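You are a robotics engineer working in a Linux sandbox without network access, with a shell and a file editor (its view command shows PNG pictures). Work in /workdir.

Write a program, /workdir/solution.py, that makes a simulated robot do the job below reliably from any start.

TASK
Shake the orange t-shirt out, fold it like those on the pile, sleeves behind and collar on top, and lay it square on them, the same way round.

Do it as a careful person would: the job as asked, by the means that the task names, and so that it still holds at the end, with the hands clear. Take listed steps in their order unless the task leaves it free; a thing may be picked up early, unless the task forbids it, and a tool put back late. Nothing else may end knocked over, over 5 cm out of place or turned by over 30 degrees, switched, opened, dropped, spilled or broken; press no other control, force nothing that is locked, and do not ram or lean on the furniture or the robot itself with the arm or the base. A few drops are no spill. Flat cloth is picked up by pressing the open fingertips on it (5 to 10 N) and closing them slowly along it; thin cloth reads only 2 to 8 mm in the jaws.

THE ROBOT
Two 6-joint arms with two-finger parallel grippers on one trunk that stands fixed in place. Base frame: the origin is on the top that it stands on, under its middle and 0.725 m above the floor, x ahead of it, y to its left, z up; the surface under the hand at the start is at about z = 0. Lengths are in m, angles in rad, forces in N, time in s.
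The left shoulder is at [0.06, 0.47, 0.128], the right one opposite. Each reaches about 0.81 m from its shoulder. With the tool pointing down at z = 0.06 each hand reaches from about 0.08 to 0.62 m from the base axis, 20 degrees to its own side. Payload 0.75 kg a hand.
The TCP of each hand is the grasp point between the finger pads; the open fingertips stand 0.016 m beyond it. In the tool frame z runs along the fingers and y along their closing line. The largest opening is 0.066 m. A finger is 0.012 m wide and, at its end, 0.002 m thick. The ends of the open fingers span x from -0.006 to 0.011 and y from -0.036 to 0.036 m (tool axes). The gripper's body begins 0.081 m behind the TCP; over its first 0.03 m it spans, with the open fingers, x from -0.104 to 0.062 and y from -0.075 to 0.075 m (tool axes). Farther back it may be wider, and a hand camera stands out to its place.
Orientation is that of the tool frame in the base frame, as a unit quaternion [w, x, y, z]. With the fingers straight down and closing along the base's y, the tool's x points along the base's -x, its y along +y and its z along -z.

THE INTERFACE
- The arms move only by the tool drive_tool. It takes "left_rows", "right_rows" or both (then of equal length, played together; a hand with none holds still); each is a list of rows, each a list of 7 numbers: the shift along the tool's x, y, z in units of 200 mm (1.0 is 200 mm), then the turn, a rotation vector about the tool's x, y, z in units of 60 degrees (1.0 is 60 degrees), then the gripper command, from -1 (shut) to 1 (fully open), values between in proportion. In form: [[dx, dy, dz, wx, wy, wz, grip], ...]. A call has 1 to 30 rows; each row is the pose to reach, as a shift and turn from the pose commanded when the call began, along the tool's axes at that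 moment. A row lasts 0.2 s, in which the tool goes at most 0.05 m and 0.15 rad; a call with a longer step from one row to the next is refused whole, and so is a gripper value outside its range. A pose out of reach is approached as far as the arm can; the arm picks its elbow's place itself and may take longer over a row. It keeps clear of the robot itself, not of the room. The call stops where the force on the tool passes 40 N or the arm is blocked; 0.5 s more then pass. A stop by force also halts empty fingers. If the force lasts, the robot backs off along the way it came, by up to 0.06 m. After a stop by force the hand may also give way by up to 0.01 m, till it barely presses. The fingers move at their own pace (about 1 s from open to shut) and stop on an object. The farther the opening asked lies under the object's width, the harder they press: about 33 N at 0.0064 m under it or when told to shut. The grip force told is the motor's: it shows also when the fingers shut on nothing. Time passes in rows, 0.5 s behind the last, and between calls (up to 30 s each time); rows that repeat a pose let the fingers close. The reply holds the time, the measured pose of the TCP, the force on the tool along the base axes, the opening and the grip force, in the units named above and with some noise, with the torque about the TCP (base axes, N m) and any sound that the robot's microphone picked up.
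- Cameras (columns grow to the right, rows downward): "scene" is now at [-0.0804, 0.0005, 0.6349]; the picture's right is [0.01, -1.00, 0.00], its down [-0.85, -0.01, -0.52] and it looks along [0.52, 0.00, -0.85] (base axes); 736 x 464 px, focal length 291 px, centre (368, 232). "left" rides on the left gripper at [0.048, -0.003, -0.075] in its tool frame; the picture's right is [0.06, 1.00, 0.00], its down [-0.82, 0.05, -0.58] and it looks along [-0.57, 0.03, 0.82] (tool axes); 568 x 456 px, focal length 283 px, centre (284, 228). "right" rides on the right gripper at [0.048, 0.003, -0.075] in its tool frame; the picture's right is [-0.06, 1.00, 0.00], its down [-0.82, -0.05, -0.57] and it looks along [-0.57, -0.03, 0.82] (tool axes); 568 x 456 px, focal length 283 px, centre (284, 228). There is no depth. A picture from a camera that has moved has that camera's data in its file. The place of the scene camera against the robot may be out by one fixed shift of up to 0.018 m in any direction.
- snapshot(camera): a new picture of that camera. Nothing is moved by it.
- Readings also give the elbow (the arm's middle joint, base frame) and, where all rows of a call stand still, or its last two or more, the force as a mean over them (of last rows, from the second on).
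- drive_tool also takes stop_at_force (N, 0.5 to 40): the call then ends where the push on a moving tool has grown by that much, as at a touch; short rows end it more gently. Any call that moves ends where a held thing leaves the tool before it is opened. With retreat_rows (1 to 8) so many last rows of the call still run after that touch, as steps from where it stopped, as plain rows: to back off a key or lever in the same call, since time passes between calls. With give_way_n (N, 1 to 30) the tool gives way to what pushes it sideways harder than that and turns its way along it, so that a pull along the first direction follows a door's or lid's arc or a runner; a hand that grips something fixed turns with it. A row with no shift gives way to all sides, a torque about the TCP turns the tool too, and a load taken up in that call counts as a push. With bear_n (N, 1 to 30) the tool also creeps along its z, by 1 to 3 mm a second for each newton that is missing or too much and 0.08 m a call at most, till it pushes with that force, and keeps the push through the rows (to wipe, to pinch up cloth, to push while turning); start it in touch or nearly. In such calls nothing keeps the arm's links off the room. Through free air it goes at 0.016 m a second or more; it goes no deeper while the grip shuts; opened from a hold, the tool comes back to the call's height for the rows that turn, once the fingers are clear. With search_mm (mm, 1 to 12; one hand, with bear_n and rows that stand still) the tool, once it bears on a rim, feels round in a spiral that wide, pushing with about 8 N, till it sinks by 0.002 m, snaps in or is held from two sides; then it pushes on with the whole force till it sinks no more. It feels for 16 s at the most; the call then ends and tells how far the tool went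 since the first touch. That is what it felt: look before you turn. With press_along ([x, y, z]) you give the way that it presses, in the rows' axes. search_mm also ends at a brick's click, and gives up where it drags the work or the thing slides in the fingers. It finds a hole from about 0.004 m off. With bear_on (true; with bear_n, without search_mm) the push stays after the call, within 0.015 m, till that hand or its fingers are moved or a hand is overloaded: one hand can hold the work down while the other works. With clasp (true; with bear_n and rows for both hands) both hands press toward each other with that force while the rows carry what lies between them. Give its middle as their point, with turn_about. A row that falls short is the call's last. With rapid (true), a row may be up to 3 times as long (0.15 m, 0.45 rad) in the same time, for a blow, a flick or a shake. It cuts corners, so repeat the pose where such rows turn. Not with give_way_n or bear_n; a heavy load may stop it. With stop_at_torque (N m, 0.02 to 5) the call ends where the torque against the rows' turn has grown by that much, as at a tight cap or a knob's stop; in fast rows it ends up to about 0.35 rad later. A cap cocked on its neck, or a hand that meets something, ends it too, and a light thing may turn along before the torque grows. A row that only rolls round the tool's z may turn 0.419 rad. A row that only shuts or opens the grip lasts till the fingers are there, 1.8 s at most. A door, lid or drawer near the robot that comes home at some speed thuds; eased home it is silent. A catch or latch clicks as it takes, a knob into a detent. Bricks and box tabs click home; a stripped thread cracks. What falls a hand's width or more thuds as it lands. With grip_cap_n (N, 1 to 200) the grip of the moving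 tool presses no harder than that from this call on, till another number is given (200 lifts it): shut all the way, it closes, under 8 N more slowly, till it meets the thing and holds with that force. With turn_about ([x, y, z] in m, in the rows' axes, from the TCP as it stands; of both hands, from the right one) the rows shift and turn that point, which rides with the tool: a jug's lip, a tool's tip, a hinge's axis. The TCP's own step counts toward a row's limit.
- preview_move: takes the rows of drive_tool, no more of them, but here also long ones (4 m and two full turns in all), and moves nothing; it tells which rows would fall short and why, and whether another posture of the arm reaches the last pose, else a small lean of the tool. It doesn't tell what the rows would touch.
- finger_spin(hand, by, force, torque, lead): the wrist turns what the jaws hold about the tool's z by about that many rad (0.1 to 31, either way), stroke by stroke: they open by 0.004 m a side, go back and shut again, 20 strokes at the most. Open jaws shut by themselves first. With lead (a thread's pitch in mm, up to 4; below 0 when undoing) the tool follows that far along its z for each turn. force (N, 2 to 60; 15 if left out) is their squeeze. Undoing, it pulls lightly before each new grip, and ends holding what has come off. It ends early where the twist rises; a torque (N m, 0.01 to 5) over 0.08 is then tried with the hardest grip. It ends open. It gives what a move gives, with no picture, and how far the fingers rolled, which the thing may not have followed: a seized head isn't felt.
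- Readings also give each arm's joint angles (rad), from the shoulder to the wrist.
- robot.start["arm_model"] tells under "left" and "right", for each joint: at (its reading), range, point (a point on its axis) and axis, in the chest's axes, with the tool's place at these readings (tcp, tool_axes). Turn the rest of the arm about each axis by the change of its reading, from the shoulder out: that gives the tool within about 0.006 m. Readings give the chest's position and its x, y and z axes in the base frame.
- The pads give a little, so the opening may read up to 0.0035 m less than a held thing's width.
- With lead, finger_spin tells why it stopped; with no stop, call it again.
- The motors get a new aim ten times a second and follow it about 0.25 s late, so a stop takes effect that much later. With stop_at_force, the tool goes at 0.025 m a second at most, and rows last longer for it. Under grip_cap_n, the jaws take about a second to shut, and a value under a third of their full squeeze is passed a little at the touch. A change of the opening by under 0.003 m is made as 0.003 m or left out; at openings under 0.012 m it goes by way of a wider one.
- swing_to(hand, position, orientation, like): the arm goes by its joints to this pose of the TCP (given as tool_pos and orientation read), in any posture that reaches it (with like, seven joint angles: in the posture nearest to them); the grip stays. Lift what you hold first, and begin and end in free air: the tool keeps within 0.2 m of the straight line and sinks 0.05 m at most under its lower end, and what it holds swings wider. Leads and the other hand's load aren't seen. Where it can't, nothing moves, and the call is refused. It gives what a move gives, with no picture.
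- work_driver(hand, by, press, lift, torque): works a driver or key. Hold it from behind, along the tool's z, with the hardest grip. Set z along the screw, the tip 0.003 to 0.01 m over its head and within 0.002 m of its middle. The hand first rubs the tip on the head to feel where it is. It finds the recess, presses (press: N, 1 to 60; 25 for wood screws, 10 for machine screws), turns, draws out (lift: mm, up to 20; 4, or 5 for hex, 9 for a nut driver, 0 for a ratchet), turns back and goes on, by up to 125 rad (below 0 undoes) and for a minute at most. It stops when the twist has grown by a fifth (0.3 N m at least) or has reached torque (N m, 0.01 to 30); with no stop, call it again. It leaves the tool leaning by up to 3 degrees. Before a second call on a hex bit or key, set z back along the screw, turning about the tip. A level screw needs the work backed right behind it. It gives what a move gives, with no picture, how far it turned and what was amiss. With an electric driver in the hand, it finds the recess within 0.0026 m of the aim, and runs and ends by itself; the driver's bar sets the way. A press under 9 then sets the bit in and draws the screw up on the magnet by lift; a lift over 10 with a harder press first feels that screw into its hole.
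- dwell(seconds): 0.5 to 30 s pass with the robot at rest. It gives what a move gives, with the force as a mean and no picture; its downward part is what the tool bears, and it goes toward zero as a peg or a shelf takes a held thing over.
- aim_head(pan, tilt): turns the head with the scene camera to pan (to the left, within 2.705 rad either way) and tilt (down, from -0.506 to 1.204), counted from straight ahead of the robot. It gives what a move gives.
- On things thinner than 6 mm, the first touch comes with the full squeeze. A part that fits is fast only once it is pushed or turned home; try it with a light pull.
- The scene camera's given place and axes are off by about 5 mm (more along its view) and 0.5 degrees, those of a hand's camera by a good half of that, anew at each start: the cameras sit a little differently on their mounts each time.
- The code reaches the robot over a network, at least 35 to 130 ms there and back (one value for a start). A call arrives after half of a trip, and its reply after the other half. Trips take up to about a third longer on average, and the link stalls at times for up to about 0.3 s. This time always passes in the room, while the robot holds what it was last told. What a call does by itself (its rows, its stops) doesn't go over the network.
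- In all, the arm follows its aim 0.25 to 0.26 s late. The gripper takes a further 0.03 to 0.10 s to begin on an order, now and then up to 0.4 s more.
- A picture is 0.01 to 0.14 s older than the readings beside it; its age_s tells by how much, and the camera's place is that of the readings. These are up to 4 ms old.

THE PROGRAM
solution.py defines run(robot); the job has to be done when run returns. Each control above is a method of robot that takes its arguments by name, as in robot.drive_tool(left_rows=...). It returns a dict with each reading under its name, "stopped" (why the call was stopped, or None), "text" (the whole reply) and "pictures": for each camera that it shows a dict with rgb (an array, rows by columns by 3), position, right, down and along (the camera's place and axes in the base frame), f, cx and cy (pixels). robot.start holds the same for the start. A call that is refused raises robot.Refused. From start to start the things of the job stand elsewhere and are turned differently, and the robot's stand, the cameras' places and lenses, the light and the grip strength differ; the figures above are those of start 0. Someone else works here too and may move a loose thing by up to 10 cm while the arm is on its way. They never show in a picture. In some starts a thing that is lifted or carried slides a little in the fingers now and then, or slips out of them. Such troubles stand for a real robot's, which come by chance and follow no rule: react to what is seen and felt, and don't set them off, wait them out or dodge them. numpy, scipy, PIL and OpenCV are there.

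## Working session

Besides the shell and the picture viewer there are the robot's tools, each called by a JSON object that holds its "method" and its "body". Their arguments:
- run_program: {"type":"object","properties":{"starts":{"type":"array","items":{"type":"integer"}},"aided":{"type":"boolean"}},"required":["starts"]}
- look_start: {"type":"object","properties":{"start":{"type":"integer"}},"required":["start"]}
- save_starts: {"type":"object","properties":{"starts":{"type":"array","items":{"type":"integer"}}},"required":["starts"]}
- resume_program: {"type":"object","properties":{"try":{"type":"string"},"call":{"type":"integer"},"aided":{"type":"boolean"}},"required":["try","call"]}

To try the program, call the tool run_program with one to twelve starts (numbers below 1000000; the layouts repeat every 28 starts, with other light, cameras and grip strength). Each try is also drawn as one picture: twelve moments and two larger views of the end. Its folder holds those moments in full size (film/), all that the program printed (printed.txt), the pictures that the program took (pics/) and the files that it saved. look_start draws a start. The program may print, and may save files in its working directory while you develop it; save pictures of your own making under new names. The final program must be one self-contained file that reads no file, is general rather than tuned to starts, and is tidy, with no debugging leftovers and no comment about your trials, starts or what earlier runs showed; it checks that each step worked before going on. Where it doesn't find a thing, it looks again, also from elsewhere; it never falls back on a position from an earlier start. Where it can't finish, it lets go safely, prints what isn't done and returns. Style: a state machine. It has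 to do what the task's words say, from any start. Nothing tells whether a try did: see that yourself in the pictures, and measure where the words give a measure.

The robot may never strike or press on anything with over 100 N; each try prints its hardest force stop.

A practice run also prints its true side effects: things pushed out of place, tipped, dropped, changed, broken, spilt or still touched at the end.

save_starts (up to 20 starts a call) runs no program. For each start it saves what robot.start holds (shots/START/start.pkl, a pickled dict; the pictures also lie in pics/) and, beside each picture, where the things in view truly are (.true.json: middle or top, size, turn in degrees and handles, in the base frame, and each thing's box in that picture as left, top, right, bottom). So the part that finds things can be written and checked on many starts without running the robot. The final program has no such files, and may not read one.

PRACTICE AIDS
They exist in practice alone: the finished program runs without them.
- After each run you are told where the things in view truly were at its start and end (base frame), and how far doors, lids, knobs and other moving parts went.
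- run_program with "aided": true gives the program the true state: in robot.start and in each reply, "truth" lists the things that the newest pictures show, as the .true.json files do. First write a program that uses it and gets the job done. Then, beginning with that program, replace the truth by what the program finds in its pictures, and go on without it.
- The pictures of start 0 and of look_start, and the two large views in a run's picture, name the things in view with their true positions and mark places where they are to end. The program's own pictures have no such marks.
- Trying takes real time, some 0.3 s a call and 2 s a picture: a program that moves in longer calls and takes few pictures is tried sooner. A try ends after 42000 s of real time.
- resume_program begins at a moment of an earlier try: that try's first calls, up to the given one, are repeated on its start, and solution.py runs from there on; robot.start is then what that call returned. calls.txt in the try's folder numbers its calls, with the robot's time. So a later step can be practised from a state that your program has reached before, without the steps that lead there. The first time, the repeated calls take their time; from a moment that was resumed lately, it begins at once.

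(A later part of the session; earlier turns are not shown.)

{"method": "run_program", "body": {"starts": [153,158,154,159], "aided": true}}

```text
start 153: the program ran to its end; ended at 29 s after 25 calls; force stops 0; side effects: none; picture: runs/039_start153/film.png
truly, at the start (base frame, m): orange t-shirt middle [0.141, 0.257, 0.03], its own corners (two of the hem, then the upper outer ends) [[0.171, 0.278, 0.002], [0.211, 0.236, 0.002], [0.193, 0.273, 0.023], [0.12, 0.23, 0.001]], the middle of its top edge [0.171, 0.192, 0.003], 21% lying open
truly, at the end (base frame, m): orange t-shirt middle [0.141, 0.257, 0.03], its own corners (two of the hem, then the upper outer ends) [[0.171, 0.278, 0.002], [0.211, 0.236, 0.002], [0.193, 0.273, 0.023], [0.12, 0.23, 0.001]], the middle of its top edge [0.171, 0.192, 0.003], 21% lying open; folded teal t-shirt middle [0.48, -0.06, 0.031], turned 136.0 degrees; folded blue t-shirt middle [0.484, -0.061, 0.01], turned 134.0 degrees
mid 0
  -0.160 0.295 [-2, 1, -12] [-1, 0, -3] R-L [1, -1, 10] lag [11, 3]
  -0.150 0.275 [1, -1, -5] [1, 1, 0] R-L [0, 3, 5] lag [1, -3]
  -0.135 0.252 [0, 1, -6] [2, -1, 0] R-L [2, -2, 6] lag [3, -2]
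  -0.100 0.219 [-1, 2, 5] [0, -1, -5] R-L [2, -3, -10] lag [7, 2]
  -0.065 0.185 [3, 1, -5] [0, -2, -5] R-L [-3, -3, 0] lag [17, 3]
  -0.022 0.148 [0, 2, -2] [2, 0, -7] R-L [1, -2, -5] lag [16, 4]
  0.020 0.112 [-2, 0, -1] [0, 1, -3] R-L [2, 1, -2] lag [14, 0]
  0.054 0.085 [0, 1, -1] [1, -3, -7] R-L [2, -4, -6] lag [-2, 5]
  0.088 0.060 [0, 1, -1] [2, -2, -10] R-L [2, -3, -9] lag [-2, 7]
mid 1
  -0.160 0.295 [-1, 0, -11] [-3, 5, -8] R-L [-2, 6, 3] lag [9, 8]
  -0.150 0.275 [1, -1, 4] [-2, -2, 12] R-L [-2, -1, 8] lag [8, 1]
  -0.135 0.252 [1, 0, 9] [0, -2, 1] R-L [0, -2, -8] lag [3, -3]
  -0.100 0.219 [2, 1, 6] [3, -1, -6] R-L [1, -2, -12] lag [7, 3]
  -0.065 0.185 [0, 2, -6] [-1, -2, -5] R-L [-1, -3, 1] lag [18, 2]
  -0.022 0.148 [-1, 1, -1] [1, 1, -5] R-L [2, 0, -3] lag [17, 2]
  0.020 0.112 [-1, 2, 2] [2, -1, -2] R-L [3, -3, -4] lag [12, -1]
  0.054 0.085 [-1, 0, -2] [1, -1, -4] R-L [2, -2, -2] lag [-1, 1]
  0.088 0.060 [-1, 0, -1] [2, -4, -10] R-L [2, -4, -9] lag [-2, 7]

start 158: the program ran to its end; ended at 30 s after 25 calls; force stops 0; side effects: none; picture: runs/039_start158/film.png
truly, at the start (base frame, m): orange t-shirt middle [0.226, 0.144, 0.03], its own corners (two of the hem, then the upper outer ends) [[0.257, 0.164, 0.002], [0.297, 0.122, 0.002], [0.279, 0.159, 0.023], [0.206, 0.117, 0.001]], the middle of its top edge [0.256, 0.078, 0.003], 21% lying open
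truly, at the end (base frame, m): orange t-shirt middle [0.226, 0.144, 0.03], its own corners (two of the hem, then the upper outer ends) [[0.257, 0.164, 0.002], [0.297, 0.122, 0.002], [0.279, 0.159, 0.023], [0.206, 0.117, 0.001]], the middle of its top edge [0.256, 0.078, 0.003], 21% lying open; folded teal t-shirt middle [0.481, -0.129, 0.031], turned 137.0 degrees; folded blue t-shirt middle [0.484, -0.131, 0.01], turned 134.0 degrees
mid 0
  -0.160 0.295 [-2, -2, -17] [-1, 4, -6] R-L [1, 6, 10] lag [13, 6]
  -0.150 0.275 [0, -1, -15] [0, -3, 14] R-L [0, -2, 29] lag [10, -1]
  -0.135 0.252 [-2, 1, 0] [3, -2, -1] R-L [4, -3, -1] lag [11, -2]
  -0.100 0.219 [-1, 2, 2] [2, -2, -7] R-L [3, -4, -10] lag [9, 5]
  -0.065 0.185 [-2, 1, -4] [1, -1, -8] R-L [3, -3, -4] lag [0, 5]
  -0.022 0.148 [1, 4, -3] [-1, -1, -9] R-L [-1, -5, -6] lag [0, 6]
  0.020 0.112 [0, 0, -9] [1, -1, -8] R-L [1, -1, 0] lag [21, 6]
  0.054 0.085 [-2, 1, -3] [2, 0, -9] R-L [4, -1, -6] lag [21, 6]
  0.088 0.060 [1, -1, -1] [4, 0, -4] R-L [3, 2, -3] lag [-1, 1]
mid 1
  -0.160 0.295 [1, 4, 4] [-2, 3, -6] R-L [-3, -1, -10] lag [-7, 6]
  -0.150 0.275 [-3, -2, 9] [-1, -4, 14] R-L [1, -1, 5] lag [-16, -1]
  -0.135 0.252 [0, 0, 10] [4, 0, 1] R-L [3, 0, -9] lag [0, -3]
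  -0.100 0.219 [-3, 2, -7] [2, -2, -6] R-L [5, -4, 1] lag [2, 3]
  -0.065 0.185 [-4, 2, -7] [2, 0, -5] R-L [6, -2, 2] lag [3, 3]
  -0.022 0.148 [0, 1, -2] [3, -1, -5] R-L [3, -2, -3] lag [-1, 3]
  0.020 0.112 [-1, 1, -6] [2, 1, -2] R-L [3, 0, 4] lag [19, 0]
  0.054 0.085 [-4, 0, -2] [2, -2, -5] R-L [5, -3, -3] lag [18, 3]
  0.088 0.060 [-2, 0, 0] [3, -2, -8] R-L [6, -2, -8] lag [-3, 5]

start 154: the program ran to its end; ended at 32 s after 25 calls; force stops 0; side effects: none; picture: runs/039_start154/film.png
truly, at the start (base frame, m): orange t-shirt middle [0.157, 0.193, 0.03], its own corners (two of the hem, then the upper outer ends) [[0.194, 0.194, 0.002], [0.205, 0.136, 0.002], [0.21, 0.178, 0.023], [0.125, 0.18, 0.001]], the middle of its top edge [0.148, 0.121, 0.003], 21% lying open
truly, at the end (base frame, m): orange t-shirt middle [0.157, 0.193, 0.03], its own corners (two of the hem, then the upper outer ends) [[0.194, 0.194, 0.002], [0.205, 0.136, 0.002], [0.21, 0.178, 0.023], [0.125, 0.18, 0.001]], the middle of its top edge [0.148, 0.121, 0.003], 21% lying open; folded teal t-shirt middle [0.48, -0.131, 0.031], turned 136.0 degrees; folded blue t-shirt middle [0.484, -0.132, 0.01], turned 134.0 degrees
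mid 0
  -0.160 0.295 [-2, -1, -15] [-2, 1, -6] R-L [0, 2, 9] lag [12, 6]
  -0.150 0.275 [0, -1, 1] [1, -1, -2] R-L [1, 0, -3] lag [9, 0]
  -0.135 0.252 [1, 2, 5] [3, -1, 0] R-L [2, -3, -5] lag [5, -3]
  -0.100 0.219 [-2, 1, 4] [-1, -2, -5] R-L [1, -3, -9] lag [7, 3]
  -0.065 0.185 [0, 1, -6] [1, 1, -5] R-L [1, 0, 1] lag [2, 3]
  -0.022 0.148 [-1, 3, -7] [1, -1, -5] R-L [1, -4, 2] lag [3, 2]
  0.020 0.112 [-1, 1, -8] [0, -1, -6] R-L [1, -2, 2] lag [20, 3]
  0.054 0.085 [-1, 0, -2] [1, -2, -6] R-L [2, -2, -4] lag [19, 3]
  0.088 0.060 [-1, 1, -1] [3, -1, -5] R-L [4, -2, -4] lag [-2, 2]
mid 1
  -0.160 0.295 [-1, 3, 5] [0, 5, -5] R-L [1, 2, -10] lag [-8, 5]
  -0.150 0.275 [-3, -3, 16] [0, -4, 14] R-L [3, 0, -2] lag [-24, -1]
  -0.135 0.252 [0, 2, 5] [4, 0, 1] R-L [3, -3, -4] lag [0, -3]
  -0.100 0.219 [-3, 1, -8] [0, -3, -5] R-L [3, -4, 3] lag [3, 2]
  -0.065 0.185 [-2, 1, -6] [3, 0, -5] R-L [5, 0, 1] lag [2, 3]
  -0.022 0.148 [0, 2, 1] [2, -1, -6] R-L [2, -3, -7] lag [-4, 4]
  0.020 0.112 [-1, -1, -4] [0, 0, -7] R-L [1, 0, -2] lag [17, 4]
  0.054 0.085 [0, 1, -2] [2, -3, -7] R-L [3, -4, -6] lag [16, 5]
  0.088 0.060 [0, 1, 2] [1, 0, -6] R-L [1, 0, -7] lag [-4, 3]

start 159: the program ran to its end; ended at 31 s after 25 calls; force stops 0; side effects: none; picture: runs/039_start159/film.png
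truly, at the start (base frame, m): orange t-shirt middle [0.135, 0.257, 0.03], its own corners (two of the hem, then the upper outer ends) [[0.171, 0.264, 0.002], [0.191, 0.209, 0.002], [0.189, 0.251, 0.023], [0.105, 0.241, 0.001]], the middle of its top edge [0.137, 0.185, 0.003], 21% lying open
truly, at the end (base frame, m): orange t-shirt middle [0.135, 0.257, 0.03], its own corners (two of the hem, then the upper outer ends) [[0.171, 0.264, 0.002], [0.191, 0.209, 0.002], [0.189, 0.251, 0.023], [0.105, 0.241, 0.001]], the middle of its top edge [0.137, 0.185, 0.003], 21% lying open; folded teal t-shirt middle [0.48, -0.06, 0.031], turned 136.0 degrees; folded blue t-shirt middle [0.484, -0.061, 0.01], turned 134.0 degrees
mid 0
  -0.160 0.295 [-4, 2, -10] [-2, 1, -3] R-L [2, -1, 7] lag [8, 3]
  -0.150 0.275 [0, -1, -4] [0, -1, 1] R-L [-1, 1, 5] lag [0, -4]
  -0.135 0.252 [2, 2, -5] [2, -2, 0] R-L [0, -3, 4] lag [1, -3]
  -0.100 0.219 [-1, 1, 6] [0, -1, -5] R-L [1, -1, -11] lag [7, 3]
  -0.065 0.185 [2, 0, -6] [1, -1, -4] R-L [-1, -1, 2] lag [18, 1]
  -0.022 0.148 [0, 0, 0] [0, -1, -5] R-L [0, -1, -5] lag [15, 2]
  0.020 0.112 [-1, 1, -1] [1, -3, -6] R-L [2, -4, -5] lag [13, 3]
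  0.054 0.085 [-2, -1, 0] [1, -2, -7] R-L [3, -1, -6] lag [-2, 4]
  0.088 0.060 [0, 0, -2] [3, 0, -2] R-L [2, 0, 0] lag [0, -1]
mid 1
  -0.160 0.295 [-4, 0, -10] [-1, 7, -6] R-L [2, 8, 5] lag [9, 6]
  -0.150 0.275 [1, -2, -4] [0, -2, 7] R-L [-1, 0, 11] lag [1, 6]
  -0.135 0.252 [-1, -1, -7] [2, -4, 2] R-L [3, -2, 8] lag [3, -4]
  -0.100 0.219 [-1, 2, 7] [2, -1, -6] R-L [3, -4, -13] lag [5, 2]
  -0.065 0.185 [3, 0, -4] [1, -1, -5] R-L [-2, -1, -1] lag [17, 3]
  -0.022 0.148 [1, 3, -3] [-1, -1, -6] R-L [-2, -4, -3] lag [17, 3]
  0.020 0.112 [-1, 1, 0] [0, 0, -3] R-L [1, -1, -4] lag [13, 1]
  0.054 0.085 [-1, -1, 0] [2, -3, -9] R-L [3, -2, -8] lag [-2, 6]
  0.088 0.060 [-1, -1, 0] [4, -1, -8] R-L [5, 0, -8] lag [-2, 5]
```

```bash
cd /workdir/dev; ls -lt | head -40; wc -l head.py lib.py see.py fitting.py job.py; cat build.sh final.sh xb.sh
```

```text
total 12468
-rw-r--r-- 1 agent agent    1408 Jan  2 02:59 x5.py
-rw-r--r-- 1 agent agent   15630 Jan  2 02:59 lib.py
-rw-r--r-- 1 agent agent     790 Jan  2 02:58 v9.py
-rw-r--r-- 1 agent agent 1585912 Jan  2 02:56 o.png
-rw-r--r-- 1 agent agent    3864 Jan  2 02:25 dry.py
-rw-r--r-- 1 agent agent   30418 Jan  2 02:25 job.py
-rw-r--r-- 1 agent agent    6582 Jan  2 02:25 fitting.py
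-rw-r--r-- 1 agent agent     805 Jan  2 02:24 v8.py
-rw-r--r-- 1 agent agent     638 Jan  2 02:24 v7.py
-rw-r--r-- 1 agent agent    1621 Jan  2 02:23 v6.py
-rw-r--r-- 1 agent agent    1467 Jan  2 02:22 v5.py
-rw-r--r-- 1 agent agent 1277570 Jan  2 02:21 o3.png
-rw-r--r-- 1 agent agent 1536762 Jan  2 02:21 o2.png
-rw-r--r-- 1 agent agent 1488945 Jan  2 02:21 o1.png
-rw-r--r-- 1 agent agent    1412 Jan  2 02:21 v4.py
-rw-r--r-- 1 agent agent    1701 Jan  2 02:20 v3.py
-rw-r--r-- 1 agent agent     333 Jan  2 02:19 v2.py
-rw-r--r-- 1 agent agent    2921 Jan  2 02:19 v1.py
-rw-r--r-- 1 agent agent    1056 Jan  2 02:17 xv.py
-rw-r--r-- 1 agent agent     178 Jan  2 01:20 xb.sh
-rw-r--r-- 1 agent agent     682 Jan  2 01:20 x4.py
-rw-r--r-- 1 agent agent    2153 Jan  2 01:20 resume_data.py
-rw-r--r-- 1 agent agent    1149 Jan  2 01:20 prep.py
-rw-r--r-- 1 agent agent    2222 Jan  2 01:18 replay.py
-rw-r--r-- 1 agent agent    1305 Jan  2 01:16 tr.py
-rw-r--r-- 1 agent agent   54188 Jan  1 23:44 solution_030.py
-rw-r--r-- 1 agent agent   30558 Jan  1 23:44 job_030.py
-rw-r--r-- 1 agent agent    6516 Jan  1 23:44 fitting_030.py
-rw-r--r-- 1 agent agent    3852 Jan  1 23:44 see_030.py
-rw-r--r-- 1 agent agent   15239 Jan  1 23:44 lib_030.py
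-rw-r--r-- 1 agent agent      31 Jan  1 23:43 variants.py
-rw-r--r-- 1 agent agent     669 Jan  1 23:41 w8.py
-rw-r--r-- 1 agent agent    1207 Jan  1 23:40 w7.py
-rw-r--r-- 1 agent agent     643 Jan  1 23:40 w6.py
-rw-r--r-- 1 agent agent    2691 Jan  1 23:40 w5.py
-rw-r--r-- 1 agent agent     960 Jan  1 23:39 z5.py
-rw-r--r-- 1 agent agent   30031 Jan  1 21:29 job_029.py
-rw-r--r-- 1 agent agent    6516 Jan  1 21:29 fitting_029.py
-rw-r--r-- 1 agent agent    3852 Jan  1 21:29 see_029.py
    7 head.py
  356 lib.py
   85 see.py
  116 fitting.py
  549 job.py
 1113 total
cd /workdir/dev; cat lib.py see.py fitting.py harness.py ids.py variants.py job.py > ../solution.py
cd /workdir/dev; cat head.py lib.py see.py fitting.py job.py | grep -v '#dev$' | python3 -c "
import sys,re; s=sys.stdin.read(); s=re.sub(r'\n{4,}','\n\n\n',s); open('../solution.py','w').write(s)"
# xb.sh experiment.py 'PLAN=...'
cd /workdir/dev; (cat head.py lib.py see.py fitting.py harness.py ids.py variants.py resume_data.py job.py $1; echo; echo "$2") > ../solution.py
```

```bash
cd /workdir/dev; cat head.py lib.py
```

```text
"""Shakes a t-shirt out, folds it and lays it on a pile of folded ones.

Hanging the shirt from one hand after the other finds its tips. From them the hands work their way to two
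holds on the line of the first side fold, at the hem and at the shoulder. Laying the shirt there and back
from these holds folds both sides and sleeves under. The strip is then pinched at its middle, so that it
hangs folded in half, and is drawn over the pile. Lengths are in m, angles in rad.
"""
import math
from collections import namedtuple

import cv2
import numpy as np
from scipy.ndimage import binary_fill_holes, map_coordinates
from scipy.optimize import least_squares
from scipy.spatial.transform import Rotation

HANDS = ('left', 'right')
OTHER = {'left': 'right', 'right': 'left'}
SIDE = {'left': 1.0, 'right': -1.0}
SHOULDER = {'left': np.array([0.06, 0.47, 0.128]), 'right': np.array([0.06, -0.47, 0.128])}
WRIST_TO_TCP = 0.2
WRIST_REACH = 0.58
TIP = 0.016
FULL_OPENING = 0.066
PRESS_CREEP = 0.0025    # a soft arm stretches by this much when it presses down
RISING_LAG, SINKING_LAG = 0.015, -0.003     # by its shoulder's friction, a hand stays this far below its aim
DOWN = Rotation.from_matrix(np.diag([-1.0, 1.0, -1.0]))
UP = np.array([0.0, 0.0, 1.0])


class Trouble(Exception):
    """A step did not work; the state machine lets go and looks again."""


def unit(v):
    return np.asarray(v, float) / max(np.linalg.norm(v), 1e-9)


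def direction(angle):
    return np.array([math.cos(angle), math.sin(angle)])


def bearing(v):
    return math.atan2(v[1], v[0])


def wrap(angle, period=2 * math.pi):
    return (angle + period / 2) % period - period / 2


def at(xy, z):
    return np.array([xy[0], xy[1], z], float)


# ---------------------------------------------------------------- arms

class Pose(namedtuple('Pose', 'p heading lean')):
    """TCP place, heading of the hand (across its closing line) and lean of the fingers."""

    def rotation(self):
        return (Rotation.from_rotvec([self.lean[1], -self.lean[0], 0.0])
                * Rotation.from_euler('z', self.heading) * DOWN)

    def wrist(self):
        return self.p - WRIST_TO_TCP * self.rotation().apply(UP)

    def tips(self):
        return self.p + TIP * self.rotation().apply(UP)

    def moved(self, shift):
        return Pose(self.p + shift, self.heading, self.lean)

    def blend(self, other, t):
        return Pose(*(a + t * (b - a) for a, b in zip(self, other)))

    @staticmethod
    def of(p, rotation, near):
        z = rotation.apply(UP)
        lean = unit(z[:2]) * math.acos(np.clip(-z[2], -1, 1))
        twist = Rotation.from_rotvec([lean[1], -lean[0], 0.0]).inv() * rotation * DOWN.inv()
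        return Pose(np.array(p, float), near + wrap(twist.as_rotvec()[2] - near), lean)


def outward(hand, p):
    return bearing(np.asarray(p)[:2] - SHOULDER[hand][:2])


def nearest_heading(hand, p, line):
    """The heading along a line that asks the least turn of the wrist."""
    return outward(hand, p) + wrap(line - outward(hand, p), math.pi)


def pose_for(hand, p, heading=None, level=False, least=0.0, lean=(0.0, 0.0)):
    """The most upright pose that reaches p; with level, both fingertips are equally high."""
    p = np.asarray(p, float)
    radial = outward(hand, p)
    heading = radial if heading is None else heading
    way = direction(nearest_heading(hand, p, heading) if level else radial)
    leans = lean + np.arange(least, 1.6, 0.02)[:, None] * way
    angles = np.linalg.norm(leans, axis=1, keepdims=True)
    wrists = p - WRIST_TO_TCP * np.hstack([leans * np.sinc(angles / math.pi), -np.cos(angles)])
    spans = np.linalg.norm(wrists - SHOULDER[hand], axis=1)
    return Pose(p, heading, leans[np.argmax(spans <= max(WRIST_REACH, spans.min()))])


def tips_at(hand, point, heading, lean):
    """The pose that puts the fingertips at a point."""
    pose = pose_for(hand, point + TIP * UP, heading, lean=lean)
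    return pose_for(hand, point - TIP * pose.rotation().apply(UP), heading, lean=lean)


def stretched(middle, line, span, z, inward=0.3, lean=(0.0, 0.0), twist=(0.0, 0.0), rise=0.0):
    """Both hands facing each other on a line; its bearing and its rise run from the right hand to the left."""
    way = direction(line)
    headings = np.add((line - math.pi, line), twist)
    return {h: tips_at(h, at(middle, z) + SIDE[h] / 2 * at(span * way, rise), heading, tilt - SIDE[h] * bow * way)
            for h, heading, bow, tilt in zip(HANDS, headings, np.broadcast_to(inward, 2), np.broadcast_to(lean, (2, 2)))}


def through(*steps):
    return {h: [step[h] for step in steps] for h in steps[0]}


# Balls (x, y, z, radius) in the tool frame that together enclose a hand.
HAND_BALLS = np.array([(0, 0, -0.005, 0.02), (0, 0, -0.045, 0.035), (0, 0.043, -0.1, 0.034), (0, -0.043, -0.1, 0.034),
                       (-0.078, 0, -0.12, 0.034), (0.045, 0, -0.08, 0.02), (0, 0, -0.15, 0.04), (0, 0, -0.2, 0.04)])
LINK = 0.303
POST_RADIUS = 0.025


def elbow(hand, pose):
    reach = pose.wrist() - SHOULDER[hand]
    rise = unit(np.cross(np.cross(reach, UP), reach)) * math.sqrt(max(LINK ** 2 - reach @ reach / 4, 0.0))
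    return SHOULDER[hand] + reach / 2 + rise


def hull(hand, pose):
    """The centres and radii of balls that enclose a hand and its forearm."""
    forearm = np.linspace(elbow(hand, pose), pose.wrist(), 6)
    centres = np.vstack([pose.p + pose.rotation().apply(HAND_BALLS[:, :3]), forearm])
    return centres, np.append(HAND_BALLS[:, 3], np.full(len(forearm), 0.04))


def clearance(poses):
    """The least gap between the two arms, and between either and the camera's post."""
    (a, ra), (b, rb) = (hull(h, poses[h]) for h in HANDS)
    between = np.linalg.norm(a[:, None] - b, axis=2) - ra[:, None] - rb
    post = np.linalg.norm(np.vstack([a, b])[:, :2], axis=1) - np.append(ra, rb) - POST_RADIUS
    return min(between.min(), post.min())


def grip_value(opening):
    return float(np.clip(2 * opening / FULL_OPENING - 1, -1, 1))


class Arms:
    """Moves the hands through absolute poses by keeping track of the commanded ones."""

    def __init__(self, robot):
        self.robot = robot
        self.reading = dict(robot.start)
        self.pose = {h: self.measured(h) for h in HANDS}
        self.opening = {h: FULL_OPENING if self.width(h) > 0.03 else 0.0 for h in HANDS}

    def measured(self, hand):
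        w, x, y, z = self.reading[hand + '_orientation']
        p = self.reading[hand + '_tool_pos']
        return Pose.of(p, Rotation.from_quat([x, y, z, w]), outward(hand, p))

    def width(self, hand):
        return self.reading[hand + '_width']

    def holds(self, hand):
        return self.opening[hand] == 0 and 0.001 <= self.width(hand) < 0.03

    def span(self):
        """The distance between the fingertips of the two hands."""
        return np.linalg.norm(self.pose['left'].tips() - self.pose['right'].tips())

    def raised(self, hand, by, shift=(0.0, 0.0)):
        pose = self.pose[hand]
        return pose_for(hand, pose.p + at(shift, by), pose.heading, lean=pose.lean)

    def call(self, rows, **options):
        """One drive_tool call; rows maps a hand to its (pose, opening) list."""
        arguments = {}
        for hand, path in rows.items():
            origin, back = self.pose[hand].p, self.pose[hand].rotation().inv()
            arguments[hand + '_rows'] = [
                [*map(float, back.apply(q.p - origin) / 0.2),
                 *map(float, (back * q.rotation()).as_rotvec() / (math.pi / 3)), grip_value(opening)]
                for q, opening in path]
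        reply = self.robot.drive_tool(**arguments, **options)
        self.reading.update(reply)
        for hand, path in rows.items():
            self.pose[hand], self.opening[hand] = path[-1]
            now = self.measured(hand)
            if reply['stopped']:
                self.pose[hand] = now
            elif 'bear_n' in options:
                self.pose[hand] = Pose(now.p - 0.004 * UP, *self.pose[hand][1:])
            elif np.linalg.norm(now.p - self.pose[hand].p) > 0.025:
                self.pose[hand] = now
        return reply['stopped']

    def move(self, speed=0.24, opening=None, jaws_first=False, **routes):
        """Takes each named hand through its poses; both pass their n-th pose together."""
        routes = {h: list(r) if isinstance(r, list) else [r] for h, r in routes.items()}
        count = max(map(len, routes.values()))
        routes = {h: r + r[-1:] * (count - len(r)) for h, r in routes.items()}
        opening = {h: (opening or {}).get(h, self.opening[h]) for h in routes}
        step = 0.2 * speed
        turn = min(0.42, max(0.14, 3.3 * step))
        rapid = step > 0.049
        if not rapid:
            turn = 0.14
        rows, last = {h: [(self.pose[h], opening[h])] * jaws_first for h in routes}, dict(self.pose)
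        for k in range(count):
            n = max(max(np.linalg.norm(r[k].p - last[h].p) / step,
                        (abs(r[k].heading - last[h].heading) + np.linalg.norm(r[k].lean - last[h].lean)) / turn)
                    for h, r in routes.items())
            n = max(1, math.ceil(n))
            for h, r in routes.items():
                rows[h] += [(last[h].blend(r[k], (i + 1) / n), opening[h]) for i in range(n)]
                last[h] = r[k]
        total = len(next(iter(rows.values())))
        gaps = [clearance({**self.pose, **{h: r[i][0] for h, r in rows.items()}}) for i in range(total)]
        if min(gaps) < min(0.004, clearance(self.pose) - 0.002):
            log('GAPS', np.array(gaps))  #dev
            raise Trouble('no room for the hand')
        for i in range(0, total, 30):
            stop = self.call({h: r[i:i + 30] for h, r in rows.items()}, **({'rapid': True} if rapid else {}))
            if stop:
                raise Trouble(stop)

    def follow(self, speed, slack, **poses):
        """Moves on to these poses, aiming beyond them by what the soft joints trail, except along slack."""
        lags = {h: self.pose[h].p - self.measured(h).p for h in poses}
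        for hand, pose in poses.items():
            rising = elbow(hand, pose)[2] > elbow(hand, self.measured(hand))[2]
            lags[hand][2] = max(lags[hand][2], RISING_LAG) if rising else min(lags[hand][2], SINKING_LAG)
        common = np.mean(list(lags.values()), axis=0)
        self.move(speed, **{h: q.moved(0.85 * (lags[h] - (lags[h] - common) @ slack * slack)) for h, q in poses.items()})

    def set_jaws(self, opening, *hands):
        for _ in range(3):
            if not self.call({h: [(self.pose[h], opening)] for h in hands}):
                break

    def shake(self, hands, stroke, times):
        rows = {}
        for h in hands:
            rest = self.pose[h]
            rows[h] = [(q, 0.0) for q in [rest.moved(stroke), rest] * times + [rest]]
        stop = self.call(rows, rapid=True)
        if stop:
            raise Trouble(stop)

    def pinch(self, hands, force=6.0):
        """Presses the open fingertips on the cloth under them and closes them slowly."""
        opening = self.opening[hands[0]]
        down = unit(sum(self.pose[h].rotation().inv().apply(-UP) for h in hands)).tolist()
        openings = [opening] * 4 + list(np.linspace(opening, 0, 5))
        aims = {}
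        for hand in hands:
            pose = self.pose[hand]
            lag = (pose.p - self.measured(hand).p)[:2]
            aims[hand] = pose.moved(at(lag - PRESS_CREEP * direction(outward(hand, pose.p)), 0.0))
        if self.call({h: [(aims[h], k) for k in openings] for h in hands}, bear_n=force, press_along=down):
            self.set_jaws(0.0, *hands)


# ---------------------------------------------------------------- pictures

MAP_STEP = 0.002
MAP_X = (-0.25, 0.8)
MAP_Y = (-0.6, 0.6)
PILE_HEIGHT = 0.042
PILE_OUTLINE = 0.038    # the height of its top shirt's outline


def project(picture, points):
    d = np.asarray(points, float) - picture['position']
    depth = np.maximum(d @ picture['along'], 1e-6)
    return np.stack([picture['cx'] - 0.5 + picture['f'] * (d @ picture['right']) / depth,
                     picture['cy'] - 0.5 + picture['f'] * (d @ picture['down']) / depth], -1)


def sample(image, picture, points):
    uv = np.clip(project(picture, points), -1e4, 1e4).astype(np.float32)
    return cv2.remap(image, uv[..., 0], uv[..., 1], cv2.INTER_LINEAR)


def map_points(z):
    xs, ys = np.arange(*MAP_X, MAP_STEP), np.arange(*MAP_Y, MAP_STEP)
    return np.stack(np.broadcast_arrays(xs[:, None], ys[None, :], z), -1)


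def cell_to_xy(rows, columns):
    return np.stack([MAP_X[0] + MAP_STEP * np.asarray(rows), MAP_Y[0] + MAP_STEP * np.asarray(columns)], -1)


class View:
    """A picture with its colours balanced on the table top."""

    def __init__(self, picture):
        self.picture = picture
        rgb = picture['rgb'].astype(np.float32)
        near = sample(rgb, picture, map_points(0.0)[150:330:4, 170:430:4]).reshape(-1, 3)
        grey = near[(near.max(1) < 1.45 * near.min(1))]
        grey = grey[grey.sum(1) > np.median(grey.sum(1))] if len(grey) > 20 else np.full((1, 3), 140.0)
        self.rgb = rgb / np.median(grey, 0).astype(np.float32)
        r, g, b = cv2.split(cv2.GaussianBlur(self.rgb, (0, 0), 0.6))
        self.orange = (r - g) / (r + g + b + 0.12)
        self.teal = (g - r) / (r + g + b + 0.12)
        self.yellow = (g - b) / (r + g + b + 0.12)
        self.shade = np.log(r + 0.01)

    def patch(self, image, frame, across, along, z):
        """One of this view's images on a level rectangle of a frame."""
        ts = np.stack(np.meshgrid(np.arange(*across, MAP_STEP), np.arange(*along, MAP_STEP)), -1)
        return sample(image, self.picture, np.dstack([frame.xy(ts), np.full(ts.shape[:2], z)]))

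    def shows_print(self, frame, along, z):
        """Whether the print of the shirt's front shows near the middle line of a frame."""
        yellow, orange = (self.patch(image, frame, (-0.05, 0.05), along, z) for image in (self.yellow, self.orange))
        return np.sum((yellow > 0.15) & (orange < 0.15) & (orange > -0.03)) * MAP_STEP ** 2 > 1.5e-4

    def creases(self, frame, across, along, z):
        """The area of the sharp dark lines in the cloth on a rectangle."""
        shade, orange = (self.patch(image, frame, across, along, z) for image in (self.shade, self.orange))
        cloth = cv2.erode((orange > 0.8 * np.median(orange)).astype(np.uint8), np.ones((7, 7), np.uint8))
        shade = np.where(cloth, shade, np.median(shade))
        dark = cv2.GaussianBlur(shade, (0, 0), 6) - cv2.GaussianBlur(shade, (0, 0), 1.2) > 0.12
        return np.sum(dark * cloth) * MAP_STEP ** 2

    def cloth_mask(self, heights):
        """The cells of the map that look orange at each of these heights."""
        mask = np.all([sample(self.orange, self.picture, map_points(z)) > 0.11 for z in heights], axis=0)
        mask = cv2.morphologyEx(mask.astype(np.uint8), cv2.MORPH_OPEN, np.ones((2, 2), np.uint8))
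        _, labels, stats, _ = cv2.connectedComponentsWithStats(mask)
        keep = stats[:, cv2.CC_STAT_AREA] > 120
        keep[0] = False
        return keep[labels].astype(np.uint8)

    def pile_mask(self):
        """The cells of the map that show the top shirt of the pile."""
        mask = (sample(self.teal, self.picture, map_points(PILE_OUTLINE)) > 0.09).astype(np.uint8)
        return cv2.morphologyEx(mask, cv2.MORPH_OPEN, np.ones((5, 5), np.uint8))

    def cloth_points(self, z=0.004):
        return cell_to_xy(*np.nonzero(self.cloth_mask([z])))

    def hanging_length(self, p):
        """How far the cloth hangs below the point p; 0 if nothing hangs there."""
        zs = np.arange(min(p[2] - 0.06, 0.42), -0.02, -0.005)
        across = np.arange(-0.08, 0.08, 0.004)
        sheet = np.stack(np.broadcast_arrays(p[0], p[1] + across[None, :], zs[:, None]), -1)
        filled = (sample(self.orange, self.picture, sheet) > 0.11).any(1)
        if not filled[:8].any():
            return 0.0
        gaps = np.nonzero(~filled & (np.arange(len(zs)) > np.argmax(filled)))[0]
        return p[2] - (zs[gaps[0]] if len(gaps) else 0.0)
```

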